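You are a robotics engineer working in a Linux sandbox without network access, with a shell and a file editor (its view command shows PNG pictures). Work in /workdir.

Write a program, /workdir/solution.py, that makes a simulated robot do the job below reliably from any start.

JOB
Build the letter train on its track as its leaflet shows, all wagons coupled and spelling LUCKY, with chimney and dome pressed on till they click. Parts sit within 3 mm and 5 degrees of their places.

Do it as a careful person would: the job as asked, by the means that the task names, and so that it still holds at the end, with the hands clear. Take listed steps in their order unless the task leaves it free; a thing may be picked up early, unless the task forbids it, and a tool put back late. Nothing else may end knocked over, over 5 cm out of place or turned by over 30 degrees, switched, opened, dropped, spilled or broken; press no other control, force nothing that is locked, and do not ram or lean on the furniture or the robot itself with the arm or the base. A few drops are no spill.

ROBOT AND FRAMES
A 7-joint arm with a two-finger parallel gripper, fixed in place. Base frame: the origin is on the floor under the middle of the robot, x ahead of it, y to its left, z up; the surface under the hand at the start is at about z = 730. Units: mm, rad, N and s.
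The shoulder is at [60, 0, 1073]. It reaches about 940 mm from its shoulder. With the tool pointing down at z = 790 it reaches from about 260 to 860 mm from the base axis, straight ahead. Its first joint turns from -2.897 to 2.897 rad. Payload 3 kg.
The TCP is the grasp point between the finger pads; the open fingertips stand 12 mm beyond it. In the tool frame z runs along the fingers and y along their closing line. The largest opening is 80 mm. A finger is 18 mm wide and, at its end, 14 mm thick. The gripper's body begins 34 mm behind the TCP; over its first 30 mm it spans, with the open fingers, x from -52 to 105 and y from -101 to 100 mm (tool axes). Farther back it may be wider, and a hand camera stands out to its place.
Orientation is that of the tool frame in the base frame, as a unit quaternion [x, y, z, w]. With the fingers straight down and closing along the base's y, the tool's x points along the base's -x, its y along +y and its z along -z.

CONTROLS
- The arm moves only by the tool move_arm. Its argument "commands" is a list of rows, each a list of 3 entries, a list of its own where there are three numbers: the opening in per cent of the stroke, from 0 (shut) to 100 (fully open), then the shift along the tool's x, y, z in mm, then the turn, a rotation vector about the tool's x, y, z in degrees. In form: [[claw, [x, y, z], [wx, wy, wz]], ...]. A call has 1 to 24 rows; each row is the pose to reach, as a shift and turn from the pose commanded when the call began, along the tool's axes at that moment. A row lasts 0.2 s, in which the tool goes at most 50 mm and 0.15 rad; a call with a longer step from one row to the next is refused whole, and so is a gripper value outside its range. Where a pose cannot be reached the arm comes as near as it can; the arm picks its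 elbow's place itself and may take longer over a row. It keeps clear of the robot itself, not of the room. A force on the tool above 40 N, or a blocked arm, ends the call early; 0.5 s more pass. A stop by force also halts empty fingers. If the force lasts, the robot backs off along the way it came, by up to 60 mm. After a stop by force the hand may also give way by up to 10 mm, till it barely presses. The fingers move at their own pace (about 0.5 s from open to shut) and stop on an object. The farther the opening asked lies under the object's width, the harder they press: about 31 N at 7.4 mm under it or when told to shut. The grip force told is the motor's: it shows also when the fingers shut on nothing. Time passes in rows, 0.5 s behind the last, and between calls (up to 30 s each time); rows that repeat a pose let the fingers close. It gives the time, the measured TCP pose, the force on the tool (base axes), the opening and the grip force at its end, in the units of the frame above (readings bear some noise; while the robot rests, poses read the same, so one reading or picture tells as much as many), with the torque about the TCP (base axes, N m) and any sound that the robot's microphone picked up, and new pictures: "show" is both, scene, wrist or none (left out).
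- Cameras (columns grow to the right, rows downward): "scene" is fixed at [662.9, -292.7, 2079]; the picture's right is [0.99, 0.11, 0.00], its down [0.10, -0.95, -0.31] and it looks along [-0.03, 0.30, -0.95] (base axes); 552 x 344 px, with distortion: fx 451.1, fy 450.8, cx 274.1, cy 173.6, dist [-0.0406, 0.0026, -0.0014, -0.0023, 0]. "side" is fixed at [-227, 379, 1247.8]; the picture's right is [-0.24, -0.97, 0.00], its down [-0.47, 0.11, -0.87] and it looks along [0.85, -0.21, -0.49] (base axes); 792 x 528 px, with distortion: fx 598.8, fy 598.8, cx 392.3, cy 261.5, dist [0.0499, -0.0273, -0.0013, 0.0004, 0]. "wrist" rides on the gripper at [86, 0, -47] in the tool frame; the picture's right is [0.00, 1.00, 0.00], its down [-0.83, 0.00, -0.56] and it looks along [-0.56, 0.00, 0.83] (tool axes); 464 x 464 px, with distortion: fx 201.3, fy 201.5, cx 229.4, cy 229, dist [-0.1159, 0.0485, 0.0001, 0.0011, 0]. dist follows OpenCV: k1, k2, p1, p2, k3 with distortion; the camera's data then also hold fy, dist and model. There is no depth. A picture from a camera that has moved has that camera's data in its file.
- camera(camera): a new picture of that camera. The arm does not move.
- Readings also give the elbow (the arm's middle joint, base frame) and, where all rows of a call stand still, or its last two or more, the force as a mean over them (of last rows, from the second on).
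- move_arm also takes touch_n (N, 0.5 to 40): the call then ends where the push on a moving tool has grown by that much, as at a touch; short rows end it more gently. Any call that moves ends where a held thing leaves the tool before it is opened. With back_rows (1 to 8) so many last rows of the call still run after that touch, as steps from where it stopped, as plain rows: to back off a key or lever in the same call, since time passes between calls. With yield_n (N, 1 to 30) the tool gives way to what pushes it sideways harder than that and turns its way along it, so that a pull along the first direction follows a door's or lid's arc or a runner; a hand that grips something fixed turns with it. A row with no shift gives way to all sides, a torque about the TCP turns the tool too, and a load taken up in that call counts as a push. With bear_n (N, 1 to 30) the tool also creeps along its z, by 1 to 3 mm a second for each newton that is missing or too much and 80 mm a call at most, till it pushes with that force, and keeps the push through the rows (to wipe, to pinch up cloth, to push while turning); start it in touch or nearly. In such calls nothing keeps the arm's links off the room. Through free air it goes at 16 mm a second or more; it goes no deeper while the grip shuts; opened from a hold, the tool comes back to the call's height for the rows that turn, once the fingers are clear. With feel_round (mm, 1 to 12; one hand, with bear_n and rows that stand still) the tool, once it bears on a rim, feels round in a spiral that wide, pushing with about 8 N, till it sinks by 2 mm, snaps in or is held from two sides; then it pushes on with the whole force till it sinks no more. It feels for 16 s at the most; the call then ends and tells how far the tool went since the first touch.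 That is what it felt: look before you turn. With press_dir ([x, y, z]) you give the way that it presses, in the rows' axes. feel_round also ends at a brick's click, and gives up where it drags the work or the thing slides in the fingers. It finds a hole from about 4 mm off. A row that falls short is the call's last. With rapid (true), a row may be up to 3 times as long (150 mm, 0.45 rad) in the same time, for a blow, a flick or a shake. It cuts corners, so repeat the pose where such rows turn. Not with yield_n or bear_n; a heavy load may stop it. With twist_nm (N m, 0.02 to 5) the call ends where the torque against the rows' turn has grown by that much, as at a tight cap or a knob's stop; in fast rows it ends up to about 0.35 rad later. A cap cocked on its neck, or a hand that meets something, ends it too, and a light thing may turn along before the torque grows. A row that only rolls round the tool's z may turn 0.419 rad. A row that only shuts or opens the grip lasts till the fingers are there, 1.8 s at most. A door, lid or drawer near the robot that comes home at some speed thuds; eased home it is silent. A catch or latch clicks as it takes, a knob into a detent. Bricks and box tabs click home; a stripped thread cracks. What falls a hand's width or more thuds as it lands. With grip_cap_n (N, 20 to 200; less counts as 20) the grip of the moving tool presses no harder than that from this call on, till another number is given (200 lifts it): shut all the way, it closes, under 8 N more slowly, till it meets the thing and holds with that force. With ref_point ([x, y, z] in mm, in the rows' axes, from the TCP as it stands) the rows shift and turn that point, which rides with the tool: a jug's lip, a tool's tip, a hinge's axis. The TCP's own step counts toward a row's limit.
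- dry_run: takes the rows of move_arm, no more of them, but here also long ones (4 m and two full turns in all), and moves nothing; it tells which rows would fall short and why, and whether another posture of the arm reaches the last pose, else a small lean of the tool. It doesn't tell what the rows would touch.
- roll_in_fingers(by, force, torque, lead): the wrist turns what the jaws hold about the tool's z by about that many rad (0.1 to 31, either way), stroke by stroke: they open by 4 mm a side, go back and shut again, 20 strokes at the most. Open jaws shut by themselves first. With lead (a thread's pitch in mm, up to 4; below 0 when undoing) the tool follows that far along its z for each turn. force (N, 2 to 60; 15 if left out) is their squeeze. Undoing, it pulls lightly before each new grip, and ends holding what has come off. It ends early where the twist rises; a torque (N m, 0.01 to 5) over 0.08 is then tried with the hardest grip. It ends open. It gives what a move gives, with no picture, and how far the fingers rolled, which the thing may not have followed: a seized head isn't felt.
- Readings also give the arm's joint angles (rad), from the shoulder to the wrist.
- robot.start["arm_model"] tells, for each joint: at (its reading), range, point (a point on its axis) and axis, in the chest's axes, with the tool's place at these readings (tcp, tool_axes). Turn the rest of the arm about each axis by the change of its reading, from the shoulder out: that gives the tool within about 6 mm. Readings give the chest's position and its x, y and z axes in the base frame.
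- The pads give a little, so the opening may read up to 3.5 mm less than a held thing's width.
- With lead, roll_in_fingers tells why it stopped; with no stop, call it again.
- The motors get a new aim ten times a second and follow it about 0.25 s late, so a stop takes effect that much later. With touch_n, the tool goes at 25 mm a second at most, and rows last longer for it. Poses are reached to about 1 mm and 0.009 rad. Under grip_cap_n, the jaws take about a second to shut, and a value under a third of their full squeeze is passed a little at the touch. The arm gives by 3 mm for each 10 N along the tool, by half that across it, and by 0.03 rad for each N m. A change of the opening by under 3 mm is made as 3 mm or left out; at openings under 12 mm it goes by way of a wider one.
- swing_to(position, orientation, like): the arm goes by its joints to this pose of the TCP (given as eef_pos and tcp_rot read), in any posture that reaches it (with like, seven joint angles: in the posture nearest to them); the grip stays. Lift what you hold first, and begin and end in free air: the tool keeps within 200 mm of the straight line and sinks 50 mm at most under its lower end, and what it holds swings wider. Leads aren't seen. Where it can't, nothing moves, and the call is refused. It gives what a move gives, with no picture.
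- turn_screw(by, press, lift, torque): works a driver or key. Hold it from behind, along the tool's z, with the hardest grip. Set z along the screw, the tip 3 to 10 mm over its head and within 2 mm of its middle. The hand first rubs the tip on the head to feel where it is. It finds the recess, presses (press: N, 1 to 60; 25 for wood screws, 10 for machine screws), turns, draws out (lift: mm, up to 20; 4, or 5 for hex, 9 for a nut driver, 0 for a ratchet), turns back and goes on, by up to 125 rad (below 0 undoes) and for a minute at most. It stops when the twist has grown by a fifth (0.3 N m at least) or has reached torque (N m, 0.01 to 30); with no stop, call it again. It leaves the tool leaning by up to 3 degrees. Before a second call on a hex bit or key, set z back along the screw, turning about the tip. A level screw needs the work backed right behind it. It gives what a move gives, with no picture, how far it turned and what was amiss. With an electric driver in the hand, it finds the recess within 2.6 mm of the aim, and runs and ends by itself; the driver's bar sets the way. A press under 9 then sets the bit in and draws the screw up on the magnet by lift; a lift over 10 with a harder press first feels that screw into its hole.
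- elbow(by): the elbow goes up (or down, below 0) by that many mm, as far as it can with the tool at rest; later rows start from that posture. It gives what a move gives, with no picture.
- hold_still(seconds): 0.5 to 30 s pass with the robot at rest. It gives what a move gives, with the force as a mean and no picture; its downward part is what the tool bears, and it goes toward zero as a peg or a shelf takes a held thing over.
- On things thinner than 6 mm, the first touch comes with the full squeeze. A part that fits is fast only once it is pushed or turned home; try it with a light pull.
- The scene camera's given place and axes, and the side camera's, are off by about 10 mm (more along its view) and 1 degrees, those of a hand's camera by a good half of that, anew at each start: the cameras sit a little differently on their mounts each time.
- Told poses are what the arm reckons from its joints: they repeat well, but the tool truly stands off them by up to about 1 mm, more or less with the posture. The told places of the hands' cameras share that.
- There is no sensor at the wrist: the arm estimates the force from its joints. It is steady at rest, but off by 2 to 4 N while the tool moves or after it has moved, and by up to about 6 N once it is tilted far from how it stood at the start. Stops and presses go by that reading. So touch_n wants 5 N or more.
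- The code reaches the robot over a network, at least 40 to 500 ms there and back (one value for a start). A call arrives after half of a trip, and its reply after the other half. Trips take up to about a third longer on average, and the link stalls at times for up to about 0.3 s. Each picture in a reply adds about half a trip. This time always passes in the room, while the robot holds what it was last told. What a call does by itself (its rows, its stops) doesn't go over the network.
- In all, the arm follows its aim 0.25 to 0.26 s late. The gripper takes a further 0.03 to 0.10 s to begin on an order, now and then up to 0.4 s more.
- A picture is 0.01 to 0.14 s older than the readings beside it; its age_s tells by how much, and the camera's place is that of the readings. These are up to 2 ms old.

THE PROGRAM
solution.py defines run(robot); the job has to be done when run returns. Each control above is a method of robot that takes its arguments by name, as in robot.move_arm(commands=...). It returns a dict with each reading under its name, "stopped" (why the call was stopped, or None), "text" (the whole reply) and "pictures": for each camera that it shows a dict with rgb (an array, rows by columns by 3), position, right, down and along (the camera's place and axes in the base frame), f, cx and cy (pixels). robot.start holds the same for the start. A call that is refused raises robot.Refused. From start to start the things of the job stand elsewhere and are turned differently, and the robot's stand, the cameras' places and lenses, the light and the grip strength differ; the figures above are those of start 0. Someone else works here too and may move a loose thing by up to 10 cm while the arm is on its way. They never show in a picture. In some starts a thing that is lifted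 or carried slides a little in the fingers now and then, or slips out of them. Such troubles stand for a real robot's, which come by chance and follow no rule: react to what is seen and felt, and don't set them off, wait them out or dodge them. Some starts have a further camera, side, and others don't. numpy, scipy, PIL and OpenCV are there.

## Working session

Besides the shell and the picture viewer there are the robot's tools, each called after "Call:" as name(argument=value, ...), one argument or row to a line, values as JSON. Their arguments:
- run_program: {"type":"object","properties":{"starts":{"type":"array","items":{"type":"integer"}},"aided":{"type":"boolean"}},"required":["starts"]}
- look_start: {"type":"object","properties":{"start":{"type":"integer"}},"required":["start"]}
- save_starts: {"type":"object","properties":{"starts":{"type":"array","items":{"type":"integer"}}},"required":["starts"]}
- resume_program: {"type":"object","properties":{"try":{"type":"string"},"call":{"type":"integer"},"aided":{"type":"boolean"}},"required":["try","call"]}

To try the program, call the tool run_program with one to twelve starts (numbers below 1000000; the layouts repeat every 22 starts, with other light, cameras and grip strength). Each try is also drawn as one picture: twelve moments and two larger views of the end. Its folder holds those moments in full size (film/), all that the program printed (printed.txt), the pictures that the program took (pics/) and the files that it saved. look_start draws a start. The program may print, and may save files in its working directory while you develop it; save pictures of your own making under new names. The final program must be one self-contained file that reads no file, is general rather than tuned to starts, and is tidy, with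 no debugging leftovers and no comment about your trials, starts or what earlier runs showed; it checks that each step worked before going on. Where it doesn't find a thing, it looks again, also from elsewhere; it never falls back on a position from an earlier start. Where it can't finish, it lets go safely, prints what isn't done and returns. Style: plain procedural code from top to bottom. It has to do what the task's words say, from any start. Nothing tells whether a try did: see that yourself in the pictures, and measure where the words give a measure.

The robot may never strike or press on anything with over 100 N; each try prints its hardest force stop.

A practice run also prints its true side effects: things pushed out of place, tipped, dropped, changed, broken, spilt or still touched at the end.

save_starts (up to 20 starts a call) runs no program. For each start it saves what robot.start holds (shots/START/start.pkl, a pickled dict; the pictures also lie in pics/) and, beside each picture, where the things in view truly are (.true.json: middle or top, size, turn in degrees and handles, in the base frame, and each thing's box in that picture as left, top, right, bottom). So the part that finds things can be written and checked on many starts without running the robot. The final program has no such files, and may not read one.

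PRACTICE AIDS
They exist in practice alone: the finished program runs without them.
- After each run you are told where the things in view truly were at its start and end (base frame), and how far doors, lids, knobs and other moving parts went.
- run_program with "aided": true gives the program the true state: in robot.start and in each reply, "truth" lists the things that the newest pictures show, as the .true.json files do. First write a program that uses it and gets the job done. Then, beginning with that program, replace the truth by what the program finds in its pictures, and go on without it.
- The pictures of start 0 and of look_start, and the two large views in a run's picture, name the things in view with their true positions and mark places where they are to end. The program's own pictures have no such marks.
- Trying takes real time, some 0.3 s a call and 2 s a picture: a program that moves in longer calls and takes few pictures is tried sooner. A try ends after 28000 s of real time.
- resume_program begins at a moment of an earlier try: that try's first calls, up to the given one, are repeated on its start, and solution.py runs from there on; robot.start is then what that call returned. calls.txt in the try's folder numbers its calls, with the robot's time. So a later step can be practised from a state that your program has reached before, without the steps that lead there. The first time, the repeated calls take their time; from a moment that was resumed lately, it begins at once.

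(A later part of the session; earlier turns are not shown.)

```bash
cd /workdir && ls && wc -l src/*.py dev/z_dev.py && cat build.sh
```

```text
build.sh
dev
pics
runs
shots
solution.py
src
start0
   89 src/a_head.py
  238 src/b_models.py
   38 src/c1_camera.py
  112 src/c2_colour.py
   93 src/c3_edges.py
  177 src/c4_find.py
  227 src/d_arm.py
  182 src/e_look.py
  209 src/f_plan.py
  256 src/g_work.py
   63 dev/z_dev.py
 1684 total
#!/bin/sh
cd /workdir; cat src/*.py > solution.py
for f in "$@"; do cat $f >> solution.py; done
python -c "compile(open('/workdir/solution.py').read(),'s','exec')"
```

```bash
cd /workdir && cat src/a_head.py src/b_models.py
```

```text
"""Builds the letter train on its track.

Every thing on the table is found by fitting a solid model to the hand camera's
pictures. Each part is then gripped, seated and checked, in the leaflet's order.
Lengths are in mm, and poses are 4 x 4 matrices in the base frame.
"""
from itertools import combinations
from types import SimpleNamespace as Bag

import cv2
import numpy as np
from scipy import ndimage
from scipy.spatial import ConvexHull
from scipy.spatial.transform import Rotation

X, Y, Z = np.eye(3)
TABLE = 730.0
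BOARD_TOP = 17.0
DECK = 21.5
PAINTS = "table board wood pale black red orange yellow green blue purple".split()
GREY, BOARD, WOOD, PALE, BLACK, RED, ORANGE, YELLOW, GREEN, BLUE, PURPLE, UNKNOWN = range(12)


# ---------------------------------------------------------------- frames

def unit(v):
    v = np.asarray(v, float)
    return v / np.maximum(np.linalg.norm(v, axis=-1, keepdims=True), 1e-12)


def length(v):
    return np.linalg.norm(v, axis=-1)


def frame(position=(0, 0, 0), rotation=np.eye(3)):
    """One pose, or a stack of poses where the arguments are stacks."""
    position, rotation = np.asarray(position, float), np.asarray(rotation, float)
    pose = np.zeros(np.broadcast_shapes(position.shape[:-1], rotation.shape[:-2]) + (4, 4))
    pose[..., :3, :3], pose[..., :3, 3], pose[..., 3, 3] = rotation, position, 1
    return pose


def rotation_of(vector):
    vector = np.array(vector, float)
    return Rotation.from_rotvec(vector.reshape(-1, 3)).as_matrix().reshape(vector.shape + (3,))


def vector_of(rotation):
    vectors = Rotation.from_matrix(np.array(rotation).reshape(-1, 3, 3)).as_rotvec()
    return vectors.reshape(rotation.shape[:-1])


def turn(axis, degrees):
    return rotation_of(np.radians(degrees)[..., None] * unit(axis))


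def twist(step):
    return frame(step[..., :3], rotation_of(step[..., 3:]))


def untwist(pose):
    return np.concatenate([pose[..., :3, 3], vector_of(pose[..., :3, :3])], -1)


def inverse(pose):
    back = np.swapaxes(pose[..., :3, :3], -1, -2)
    return frame(-(back @ pose[..., :3, 3:])[..., 0], back)


def apply(pose, points):
    points = np.asarray(points, float)
    moved = np.atleast_2d(points) @ np.swapaxes(pose[..., :3, :3], -1, -2) + pose[..., None, :3, 3]
    return moved[..., 0, :] if points.ndim == 1 else moved


def shifted(pose, by):
    return frame(pose[..., :3, 3] + by, pose[..., :3, :3])


def gap(a, b):
    """Distance and angle in degrees between poses."""
    trace = (a[..., :3, :3] * b[..., :3, :3]).sum((-1, -2))
    return length(a[..., :3, 3] - b[..., :3, 3]), np.degrees(np.arccos(np.clip((trace - 1) / 2, -1, 1)))


def grid(*ranges):
    return np.stack(np.meshgrid(*ranges, indexing="ij"), -1).reshape(-1, len(ranges)).astype(float)


# ---------------------------------------------------------------- solid models

DIRECTIONS = np.array([(np.sqrt(1 - z * z) * np.cos(2.39996 * i), np.sqrt(1 - z * z) * np.sin(2.39996 * i), z)
                       for i, z in enumerate(np.linspace(-.996, .996, 260))])


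def loft(rings, paint=None):
    """The convex solid through a series of outlines."""
    rings = np.array(rings, float)
    levels, count = rings.shape[:2]
    following = np.roll(rings, -1, 1)
    walls = unit(np.cross(following[1:] - rings[:-1], rings[1:] - following[:-1]))
    caps = unit(np.cross(rings, following).sum(1)[[0, -1]])
    normals = np.vstack([caps[:1], walls.reshape(-1, 3), caps[1:]])
    anchors = np.vstack([rings[0, :1], rings[:-1].reshape(-1, 3), rings[-1, :1]])
    normals *= np.sign(((anchors - rings.mean((0, 1))) * normals).sum(1))[:, None]
    walls = normals[1:-1].reshape(levels - 1, count, 3)
    bands = np.concatenate([np.tile(normals[0], (1, count, 1)), walls, np.tile(normals[-1], (1, count, 1))])
    around = np.stack([rings, following, bands[:-1], bands[1:]], 2).reshape(-1, 4, 3)
    along = np.stack([rings[:-1], rings[1:], walls, np.roll(walls, 1, 1)], 2).reshape(-1, 4, 3)
    return Bag(corners=rings.reshape(-1, 3), planes=np.c_[normals, -(normals * anchors).sum(1)],
               edges=np.vstack([around, along]), paint=paint, flat=False)


def rect(x0, x1, y0, y1, z):
    return [(x0, y0, z), (x1, y0, z), (x1, y1, z), (x0, y1, z)]


def box(x0, x1, y0, y1, z0, z1, paint=None):
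    return loft([rect(x0, x1, y0, y1, z0), rect(x0, x1, y0, y1, z1)], paint)


def circle(centre, axis, radius, count=12):
    angle = 2 * np.pi * np.arange(count)[:, None] / count
    spokes = np.cos(angle) * np.roll(axis, 1) + np.sin(angle) * np.roll(axis, 2)
    return np.array(centre) + radius * (1 + 3.3 / count ** 2) * spokes


def lathe(centre, axis, profile, paint=None, count=20):
    return loft([circle(centre + height * axis, axis, radius, count) for height, radius in profile], paint)


def patch(outline, normal, paint):
    """A mark on a face: a window, a hub, or the mouth of a hole."""
    outline = np.array(outline, float)
    solid = loft([outline - .02 * normal, outline + .02 * normal], paint)
    normals = np.tile(normal, (len(outline), 1))
    solid.edges, solid.flat = np.stack([outline, np.roll(outline, -1, 0), normals, normals], 1), True
    return solid


def plug(x, y, depth):
    return loft([rect(1.5 - x, x - 1.5, 1.5 - y, y - 1.5, -depth), rect(-x, x, -y, y, 2.4 - depth),
                 rect(-x, x, -y, y, 0)])


def peg(x, radius, foot, top):
    return lathe((x, 0, 0), Z, [(foot, radius), (top - 1, radius), (top, radius - .8)], count=16)


def depth_outside(model, points):
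    """About how far each point lies outside the model; negative within it."""
    beyond = points @ model.planes[:, :3].T + model.planes[:, 3]
    return np.maximum.reduceat(beyond, model.starts, axis=-1).min(-1)


def cast(model, origins, rays):
    """How far along each ray the model begins (inf at a miss), and at which of its planes."""
    normals = model.planes[:, :3].astype(np.float32)
    beyond = np.atleast_2d(origins).astype(np.float32) @ normals.T + model.planes[:, 3].astype(np.float32)
    rate = np.atleast_2d(rays).astype(np.float32) @ normals.T
    rate[np.abs(rate) < 1e-6] = 1e-6
    crossing = -beyond / rate
    entries = np.where(rate < 0, crossing, -1e9)
    enter = np.maximum.reduceat(entries, model.starts, axis=1)
    leave = np.minimum.reduceat(np.where(rate > 0, crossing, 1e9), model.starts, axis=1)
    depth = np.where((enter < leave) & (leave > 0), enter, np.inf).min(1)
    return depth, (entries == depth[:, None]).argmax(1)


def sample_skin(model, spacing):
    """Evenly spread points on the model, with their normals, paints and areas."""
    found = []
    for axis in range(3):
        counts = np.ceil((model.high - model.low) / spacing).astype(int)
        counts[axis] = 1
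        cells = (model.high - model.low) / counts
        origins = model.low + (grid(*map(np.arange, counts)) + .5) * cells
        for way in (np.eye(3)[axis], -np.eye(3)[axis]):
            depth, plane = cast(model, origins - 600 * way, way)
            normals = model.planes[plane, :3]
            keep = np.isfinite(depth) & (np.abs(normals).argmax(1) == axis)
            found.append(((origins[keep] + (depth[keep, None] - 600) * way), normals[keep],
                          model.paints[plane[keep]], cells.prod() / cells[axis] / np.abs(normals[keep, axis])))
    return Bag(**dict(zip(("points", "normals", "paints", "areas"), map(np.concatenate, zip(*found)))))


def sample_edges(model, solids, spacing):
    """Points on the edges that can show in a picture, with the normals on either side."""
    edges = np.vstack([solid.edges for solid in solids])
    flat = np.concatenate([[solid.flat] * len(solid.edges) for solid in solids])
    span = length(edges[:, 1] - edges[:, 0])
    counts = np.maximum(np.round(span / spacing), 1).astype(int)
    which = np.repeat(np.arange(len(edges)), counts)
    part = np.concatenate([(np.arange(count) + .5) / count for count in counts])[:, None]
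    start, end, left, right = edges[which].transpose(1, 0, 2)
    points, tangents = start + part * (end - start), unit(end - start)
    across = np.cross(tangents, left)
    buried = sum(depth_outside(model, points + .15 * (np.cos(a) * left + np.sin(a) * across)) < 0
                 for a in (np.arange(12) + .37) * np.pi / 6)
    sharp = (left * right).sum(1) < .87
    keep = np.where(flat[which], buried < 9, np.where(sharp, (buried != 6) & (buried < 11), buried <= 6))
    return Bag(points=points[keep], tangents=tangents[keep], left=left[keep], right=right[keep],
               sharp=(sharp | flat[which])[keep], share=(span / counts)[which][keep])


def sample_aspects(model, count):
    """For each direction of DIRECTIONS: the area that the model shows, and points that fill it evenly."""
    scatter = (.5 + np.arange(3 * count)[:, None] * (.7548776662, .5698402910)) % 1
    areas, points, paints = [], [], []
    for way in DIRECTIONS:
        across = np.linalg.svd(way[None])[2][1:]
        outline = model.corners @ across.T
        low, size = outline.min(0), np.ptp(outline, axis=0)
        origins = (low + scatter * size) @ across + 600 * way
        depth, plane = cast(model, origins, -way)
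        hits = np.flatnonzero(np.isfinite(depth))
        areas.append(size.prod() * len(hits) / len(scatter))
        hits = np.resize(hits, count)
        points.append(origins[hits] - depth[hits, None] * way)
        paints.append(model.paints[plane[hits]])
    return Bag(areas=np.array(areas), points=np.array(points, np.float32), paints=np.array(paints))


def join(paint, solids):
    corners = np.vstack([solid.corners for solid in solids])
    paints = [PAINTS.index(solid.paint or paint) for solid in solids]
    low, high = corners.min(0), corners.max(0)
    return Bag(paint=PAINTS.index(paint), corners=corners, low=low, high=high, middle=(low + high) / 2,
               radius=length(corners - (low + high) / 2).max(), planes=np.vstack([solid.planes for solid in solids]),
               starts=np.cumsum([0] + [len(solid.planes) for solid in solids[:-1]]),
               paints=np.repeat(paints, [len(solid.planes) for solid in solids]),
               hulls=[solid.corners for solid, paint in zip(solids, paints) if paint >= BLACK])


def assemble(paint, solids, spacing=2.0, twins=(0,), flat=False, tenon=None, slots=()):
    """A model of several solids. twins are the turns about z that leave it the same.

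    A flat thing stays level on the table, and is known by the table around it too.
    A tenon is given by its half length, half width and depth.
    """
    solids = solids + ([plug(*tenon)] if tenon else [])
    model = join(paint, solids)
    model.tenon, model.slots, model.grips = tenon and tenon[:2], slots, None
    model.flat, model.twins, model.round = flat, frame(rotation=turn(Z, np.array(twins))), len(twins) > 2
    model.edges = sample_edges(model, solids, spacing)
    model.skin = sample_skin(model, 1.8)
    model.probes = sample_skin(model, np.sqrt(model.skin.areas.sum() / 420))
    (x0, y0, _), (x1, y1, _) = model.low - 25, model.high + 25
    model.aspects = sample_aspects(join(paint, solids + [box(x0, x1, y0, y1, -1, 0, "table")] * flat), 400 if flat else 128)
    return model


def running_gear(half, axles):
    """Body, wheels and coupling pin of a vehicle; x points to the rear, and z = 0 is under the wheels."""
    solids = [box(-half, half, -18, 18, 9, 27.7), box(half, half + 13.8, -5, 5, 9, 12.2), peg(half + 9, 2.5, 12.2, 22)]
    for x, side in grid(axles, (-1, 1)):
        solids.append(lathe((x, 0, 10.9), side * Y, [(18, 10.8), (22.1, 10.8), (22.7, 10.2)], "black"))
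        solids.append(patch(circle((x, side * 22.7, 10.9), Y, 4), side * Y, "pale"))
    return solids


def letter(paint, outlines, twins=(0,)):
    """A letter on its foot plate; it reads from -y, and z = 0 is under the plate."""
    strokes = [loft([[(x, y, z) for x, z in outline] for y in (-6.87, 6.87)]) for outline in outlines]
    return assemble(paint, [box(-23, 23, -9, 9, 0, 4.5)] + strokes, twins=twins, tenon=(12, 4, 10))


def make_models():
    def bar(x0, x1, z0, z1):
        return [(x0, z0), (x1, z0), (x1, z1), (x0, z1)]

    def mirrored(outlines):
        return outlines + [[(-x, z) for x, z in outline] for outline in outlines]

    def board(half, slots):
        mouths = [patch(rect(x - dx - .3, x + dx + .3, 50.7 - dy, 51.3 + dy, BOARD_TOP), Z, "black")
                  for x, (dx, dy) in slots]
        return assemble("board", [box(-half, half, -95, 95, 0, BOARD_TOP)] + mouths, 5, flat=True, slots=slots)

    top, any_turn = 52.6, np.arange(0, 360, 15)
    mouth = patch(circle((0, 0, 0), Z, 3.5), -Z, "black")
    arch = [(-23.9, 0)] + [(23.9 * y, 12.6 - 5.2 * y * y) for y in np.linspace(-1, 1, 11)] + [(23.9, 0)]
    crown = [(11.4 + 8 * np.sin(a), 8.5 * np.cos(a) ** .86) for a in np.radians([0, 20, 40, 60, 80])]
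    return {
        "track": assemble("wood", [
            box(-271.8, 271.8, -45, 45, 1.8, DECK), box(-248.4, -235.3, -29.6, 29.6, DECK, 44.9, "red"),
            box(257, 268.5, -29.5, 29.5, DECK, 32.7), patch(rect(-235.3, 245.8, 17, 24, DECK), Z, "wood"),
            patch(rect(-235.3, 245.8, -24, -17, DECK), Z, "wood")], 4, flat=True),
        "engine board": board(160, [(-92, (15, 6)), (10, (7, 10)), (99, (7, 10))]),
        "letter board": board(190, [(x, (12, 4)) for x in range(-140, 141, 70)]),
        "leaflet": assemble("pale", [loft([[(x, 0, 0), (x, 141, 263), (x, 143, 262), (x, 2.5, 0)] for x in (-212, 212)]),
                                     box(-212, 212, 2, 140, 0, 2)], 6, flat=True),
        "chassis": assemble("red", running_gear(50.9, (-33, 0, 33)) + [
            patch(rect(-35.3, -4.7, -6.3, 6.3, 27.7), Z, "red"),
            patch(rect(23.7, 38.3, -10.3, 10.3, 27.7), Z, "red")]),
        "wagon": assemble("blue", running_gear(28, (-15, 15)) + [
            lathe((-37, 0, 0), Z, [(14, 7.25), (19, 7.25)]), box(-32, -28, -4.1, 4.1, 14, 19),
            patch(circle((-37, 0, 19), Z, 3.2), Z, "blue"), patch(rect(-12.3, 12.3, -4.3, 4.3, 27.7), Z, "blue")]),
        "boiler": assemble("green", [
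            lathe((0, 0, 19.9), X, [(-30, 17), (30, 17)], count=32), box(-27.75, 27.75, -10.65, 10.65, 0, 10),
            box(-27.75, 27.75, -8, 8, 28, 37.5), peg(-18.7, 3.2, 37.5, 46), peg(10.3, 3.2, 37.5, 46),
            lathe((0, 0, 19.9), X, [(-30, 14.5), (-31, 14.5), (-32.6, 8.3)], "pale", 24)], tenon=(15, 6, 10)),
        "cab": assemble("red", [
            box(-17.85, 17.85, -18.85, 18.85, 0, 51.7), patch(rect(-7.3, 7.3, -10.3, 10.3, 51.7), Z, "red")] + [
            patch([(x, side * 18.85, z) for x, z in bar(-11.2, 11.2, 25.5, 44.3)], side * Y, "pale")
            for side in (-1, 1)], twins=(0, 180), tenon=(7, 10, 10)),
        "roof": assemble("black", [loft([[(x, y, z) for y, z in arch] for x in (-20.9, 20.9)])],
                         twins=(0, 180), tenon=(7, 10, 8)),
        "chimney": assemble("black", [
            lathe((0, 0, 0), Z, [(0, 7.35), (19, 7.35)], count=24),
            lathe((0, 0, 0), Z, [(19, 7.35), (26.7, 10.3), (29, 10.3)], count=24), mouth], 1.5, any_turn),
        "dome": assemble("yellow", [lathe((0, 0, 0), Z, [(0, 8.5)] + crown, count=24), mouth], 1.5, any_turn),
        "L": letter("red", [bar(-16.7, -5.1, 4.5, top), bar(-5.1, 18.9, 4.5, 15.3)]),
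        "U": letter("orange", [[(-12, 4.5), (12, 4.5), (6, 15.6), (-6, 15.6)]] + mirrored([
            [(9.1, 18.7), (19.9, 12.7), (19.9, top), (9.1, top)],
            [(6, 15.6), (12, 4.5), (19.9, 12.7), (9.1, 18.7)]]), (0, 180)),
        "C": letter("yellow", [
            [(-11, 4.5), (19, 4.5), (19, 15.3), (-5, 15.3)], [(-11, 4.5), (-5, 15.3), (-8, 18.3), (-19, 12.5)],
            [(-19, 12.5), (-8, 18.3), (-8, 38.9), (-19, 44.6)], [(-19, 44.6), (-8, 38.9), (-5, 41.9), (-11, top)],
            [(-5, 41.9), (19, 41.9), (19, top), (-11, top)]]),
        "K": letter("green", [bar(-18.7, -8.1, 4.5, top), [(-10, 15.4), (19.7, top), (5.9, top), (-10, 31.5)],
                              [(7.7, 4.5), (22.7, 4.5), (-10, 37.8), (-10, 24.8)]]),
        "Y": letter("purple", [bar(-5.8, 5.8, 4.5, 24.8)] + mirrored([
            [(5.8, 24.8), (21.8, top), (9, top), (0, 35.2), (0, 24.8)]]), (0, 180)),
    }
```

```bash
cd /workdir && cat src/c1_camera.py src/c2_colour.py src/c3_edges.py
```

```text
# ---------------------------------------------------------------- pictures

def make_view(picture):
    axes = np.c_[picture["right"], picture["down"], picture["along"]]
    told = frame(picture["position"], Rotation.from_matrix(axes).as_matrix())
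    image = cv2.GaussianBlur(picture["rgb"].astype(np.float32), (0, 0), .6)
    return Bag(told=told, pose=told, image=image, size=np.array(image.shape[1::-1]),
               focal=np.array([picture["f"], picture["fy"]]), centre=np.array([picture["cx"], picture["cy"]]),
               distortion=np.array(picture["dist"], float))


def project(view, points):
    """Pixels of points given in the camera's frame."""
    depth = np.maximum(points[..., 2], 1e-3)
    x, y = np.clip(points[..., 0] / depth, -2, 2), np.clip(points[..., 1] / depth, -2, 2)
    k1, k2, p1, p2 = view.distortion[:4].tolist()
    square = x * x + y * y
    factor = 1 + square * (k1 + k2 * square) + 2 * (p1 * y + p2 * x)
    return np.stack([x * factor + p2 * square, y * factor + p1 * square], -1) * view.focal + view.centre


def rays_of(view, pixels):
    """Lines of sight through pixels, in the camera's frame."""
    rays = np.ones(pixels.shape[:-1] + (3,))
    rays[..., :2] = (pixels - view.centre) / view.focal
    for _ in range(5):
        rays[..., :2] += (pixels - project(view, rays)) / view.focal
    return unit(rays)


def look_up(image, pixels, outside=0):
    """The image's values at pixels, interpolated."""
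    flat = pixels.reshape(-1, 2).astype(np.float32)
    flat = np.resize(flat, (len(flat) // 1024 + 1, 1024, 2))
    values = cv2.remap(image, flat, None, cv2.INTER_LINEAR, borderMode=cv2.BORDER_CONSTANT, borderValue=outside)
    return values.reshape((-1,) + image.shape[2:])[:pixels.size // 2].reshape(pixels.shape[:-1] + image.shape[2:])


def chroma_of(image):
    logs = np.log(image + 4)
    return logs[..., [0, 2]] - logs[..., 1:2]


def find_white(views):
    """The colour cast of a camera: the chroma that its grey pixels gather at."""
    chroma = np.vstack([chroma_of(view.image[::4, ::4]).reshape(-1, 2) for view in views])
    white = np.zeros(2)
    for radius in (.2, .14, .1, .08, .07):
        near = chroma[length(chroma - white) < radius]
        white = near.mean(0) if len(near) else white
    return white


def label_pixels(view, white):
    """Tells each pixel's paint by its hue and depth of colour; greys by how bright they are in their surroundings."""
    chroma = chroma_of(view.image) - white
    hue, depth = np.degrees(np.arctan2(chroma[..., 1], chroma[..., 0])), length(chroma)
    labels = np.select(
        [depth < .13, (hue > -86) & (hue < -32) & (depth < .41), (hue > -71) & (hue < -32) & (depth < .76), depth < .27,
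         hue < -175, hue < -108, hue < -69, hue < -32, hue < 25, hue < 95],
        [GREY, BOARD, WOOD, GREY, BLUE, GREEN, YELLOW, ORANGE, RED, PURPLE], BLUE).astype(np.uint8)
    light = np.log(view.image[..., 1] + 4) - np.select([labels == BOARD, labels == WOOD], [.23, .34], 0)
    usable = ((labels <= WOOD) & ~view.hidden)[::4, ::4]
    coarse = light[::4, ::4].astype(np.float32)
    usual = np.median(coarse[usable]) if usable.any() else 4.7
    around = np.full_like(coarse, usual)
    for _ in range(2):
        weight = (usable & (np.abs(coarse - around) < .35)).astype(np.float32)
        around = (cv2.GaussianBlur(coarse * weight, (0, 0), 8) + .02 * usual) / (cv2.GaussianBlur(weight, (0, 0), 8) + .02)
    light -= cv2.resize(around, light.shape[::-1])
    labels[(labels == GREY) & (light < -.36) | (light < -1.1) & (depth < .45)] = BLACK
    labels[(depth < .25) & (light > .3)] = PALE
    labels[view.hidden] = UNKNOWN
    view.labels = labels


def agreement(paint):
    """What a pixel of each label says for or against that paint being there."""
    says = np.full(12, -.4 if paint > PALE else 0, np.float32)
    says[[GREY, BOARD, WOOD, PALE]] = -1
    says[BLACK], says[UNKNOWN], says[paint] = -.3, 0, 1
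    for one, other, value in ((ORANGE, WOOD, -.3), (WOOD, ORANGE, .5), (WOOD, BOARD, -.5), (PALE, GREY, -.3),
                              (BLACK, GREY, -.6), (GREY, BLACK, 0), (GREY, PALE, 0), (GREY, BOARD, -.6)):
        if paint == one:
            says[other] = value
    return says


def draw_hulls(mask, view, pose, hulls):
    for corners in hulls:
        points = apply(inverse(view.pose) @ pose, corners)
        if (points[:, 2] > .35 * length(points)).all():
            cv2.fillConvexPoly(mask, cv2.convexHull(np.round(project(view, points)).astype(np.int32)), 1)


def gather_evidence(views, model, others):
    """Per view, maps of the evidence for each of the model's paints, leaving out what the others explain."""
    paints = np.unique(model.aspects.paints)
    evidence = []
    for view in views:
        taken = np.zeros(view.labels.shape, np.uint8)
        for other in others:
            draw_hulls(taken, view, other.pose, other.model.hulls)
        labels = np.where(cv2.dilate(taken, np.ones((4, 4))), UNKNOWN, view.labels)
        maps = np.vstack([cv2.GaussianBlur(agreement(paint)[labels], (0, 0), 1) for paint in paints])
        offsets = np.zeros(len(PAINTS))
        offsets[paints] = np.arange(len(paints)) * view.size[1]
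        evidence.append(Bag(view=view, maps=maps, offsets=offsets))
    return evidence


def read_evidence(item, points, paints):
    pixels = project(item.view, points)
    inside = (points[..., 2] > 20) & (pixels > 0).all(-1) & (pixels < item.view.size - 1).all(-1)
    pixels[..., 1] += item.offsets[paints]
    return look_up(item.maps, pixels) * inside


def rate(model, poses, evidence):
    """For each pose: the area of its silhouettes that shows the right paint, less that which doesn't."""
    total = np.zeros(len(poses))
    for item in evidence:
        seen = (inverse(item.view.pose) @ poses).astype(np.float32)
        toward = -(apply(seen, model.middle)[:, None] @ seen[:, :3, :3])[:, 0]
        aspect = (toward @ DIRECTIONS.T).argmax(1)
        points = model.aspects.points[aspect] @ np.swapaxes(seen[:, :3, :3], 1, 2) + seen[:, None, :3, 3]
        total += read_evidence(item, points, model.aspects.paints[aspect]).mean(1) * model.aspects.areas[aspect]
    return total / len(evidence)


def climb(model, poses, evidence, stages):
    """Improves the best of the poses by random steps; a stage is (poses kept, step in mm, step in degrees)."""
    random = np.random.default_rng(0)
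    free = (1, 1, 0, 0, 0, 1) if model.flat else 1
    scores = np.concatenate([rate(model, poses[first:first + 2000], evidence) for first in range(0, len(poses), 2000)])
    for keep, shift, degrees in stages:
        best = np.argsort(-scores)[:keep]
        poses, scores = poses[best], scores[best]
        for _ in range(3):
            steps = random.normal(size=(4, len(poses), 6)) * np.repeat((shift, np.radians(degrees)), 3) * free
            steps[0, :, 3:], steps[1, :, :3] = 0, 0
            tried = poses @ frame(model.middle) @ twist(steps) @ frame(-model.middle)
            rated = rate(model, tried.reshape(-1, 4, 4), evidence).reshape(4, -1)
            pick = rated.argmax(0), np.arange(len(poses))
            better = rated[pick] > scores
            poses[better], scores[better] = tried[pick][better], rated[pick][better]
    order = np.argsort(-scores)
    return poses[order], scores[order]


def stiffness(shift, degrees):
    """How firmly a pose is known, from its likely error along and about the thing's own axes."""
    return np.diag(1 / np.r_[np.broadcast_to(shift, 3), np.radians(np.broadcast_to(degrees, 3))] ** 2)


def adjoint(pose):
    rotation, position = pose[:3, :3], pose[:3, 3]
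    return np.block([[rotation, np.cross(position, rotation.T).T], [np.zeros((3, 3)), rotation]])


def visible_edges(view, model, pose, others):
    """Indices of the model's edge points that the view shows, and which of them are on an outline."""
    edges, eye = model.edges, apply(inverse(pose), view.pose[:3, 3])
    toward = unit(eye - edges.points)
    left, right = (toward * edges.left).sum(1), (toward * edges.right).sum(1)
    outline = left * right < 0
    points = apply(inverse(view.pose) @ pose, edges.points)
    pixels = project(view, points)
    index = np.flatnonzero(np.where(edges.sharp, np.maximum(left, right) > .05, outline) & (points[:, 2] > 20)
                           & (pixels > 4).all(1) & (pixels < view.size - 5).all(1))
    index = index[~view.hidden[tuple(pixels[index].astype(int).T[::-1])]]
    for body, body_pose, slack in [(model, pose, .6)] + [(other.model, other.pose, 1.5) for other in others]:
        relative = inverse(body_pose) @ pose
        origin, targets = apply(relative, eye), apply(relative, edges.points[index])
        rays = unit(targets - origin)
        near = np.flatnonzero(length(np.cross(rays, body.middle - origin)) < body.radius)
        if len(near):
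            index = np.delete(index, near[cast(body, origin, rays[near])[0] < length(targets[near] - origin) - slack])
    return index, outline[index]


def match_edges(view, model, pose, index, reach):
    """Seeks the picture's edge across each edge point: its offset in pixels, and how the pose would move it."""
    seen = inverse(view.pose) @ pose
    local = model.edges.points[index]
    pixels = project(view, apply(seen, local))
    rates = np.stack([(project(view, apply(seen, local + .02 * axis)) - pixels) / .02 for axis in np.eye(3)], 2)
    along = (rates @ model.edges.tangents[index, :, None])[..., 0]
    span, along = length(along) * model.edges.share[index], unit(along)
    across = along[:, ::-1] * (-1, 1)
    offsets = np.arange(-reach - 1, reach + 1.01, .5)
    samples = pixels[:, None] + offsets[:, None] * across[:, None]
    profile = sum(look_up(view.image, samples + aside * along[:, None]) for aside in (-.8, 0, .8)) / 3
    slope = length(profile[:, 3:] - profile[:, :-3]) / 1.5
    offsets, middle = offsets[2:-3] + .25, slope[:, 1:-1]
    peaks = (middle >= slope[:, :-2]) & (middle > slope[:, 2:])
    best = (peaks * middle / (middle + 15) * np.exp(-.5 * (offsets / (.6 * reach)) ** 2)).argmax(1)
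    rows = np.arange(len(best))
    before, peak, after = slope[rows, best], slope[rows, best + 1], slope[rows, best + 2]
    offset = offsets[best] + .25 * (before - after) / np.minimum(before - 2 * peak + after, -1e-6)
    push = (across[:, None] @ rates)[:, 0]
    return Bag(offset=np.where(peaks[rows, best], offset, reach), rates=np.c_[push, np.cross(local, push)], span=span,
               clear=peaks[rows, best] * peak ** 2 / (peak ** 2 + 7 ** 2))


def edge_equations(view, model, pose, index, reach):
    """Normal equations for a small twist of the pose, allowing for the view's own small error."""
    match = match_edges(view, model, pose, index, reach)
    weight = 3 * match.clear * np.minimum(match.span / 2.5, 1) / (1 + (match.offset / (.4 * reach)) ** 2) ** 2
    matrix, vector = match.rates.T @ (match.rates * weight[:, None]), match.rates.T @ (weight * match.offset)
    lever = adjoint(inverse(pose) @ view.pose)
    soften = np.linalg.inv(np.eye(6) + matrix @ lever @ np.linalg.inv(stiffness(.12, .03)) @ lever.T)
    return soften @ matrix, soften @ vector, lever


def refine(model, pose, views, others=(), firm=None, reaches=(5, 4, 3, 2, 2)):
    """The pose that lays the model's edges on the pictures', held to the given pose by firm."""
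    firm = stiffness(8, 20) if firm is None else firm
    start, visible = pose, []
    for count, reach in enumerate(reaches):
        if count % 2 == 0:
            visible = [(view, visible_edges(view, model, pose, others)[0]) for view in views]
        matrix, vector = firm.copy(), -firm @ untwist(inverse(start) @ pose)
        for view, index in visible:
            if len(index) > 4:
                more_matrix, more_vector, _ = edge_equations(view, model, pose, index, reach)
                matrix, vector = matrix + more_matrix, vector + more_vector
        pose = pose @ twist(np.linalg.solve(matrix, vector))
    return pose


def edge_support(model, pose, views, others=()):
    """The length of edges found where the pose puts them, less a share of those missing; and the share found."""
    found, expected = 0, 1e-6
    for view in views:
        index, outline = visible_edges(view, model, pose, others)
        if len(index) > 4:
            match = match_edges(view, model, pose, index, 2)
            found += (match.span * match.clear * np.exp(-(match.offset / .8) ** 2)).sum()
            expected += (match.span * np.where(outline, 1, .6)).sum()
    return found - .35 * expected, found / expected
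```

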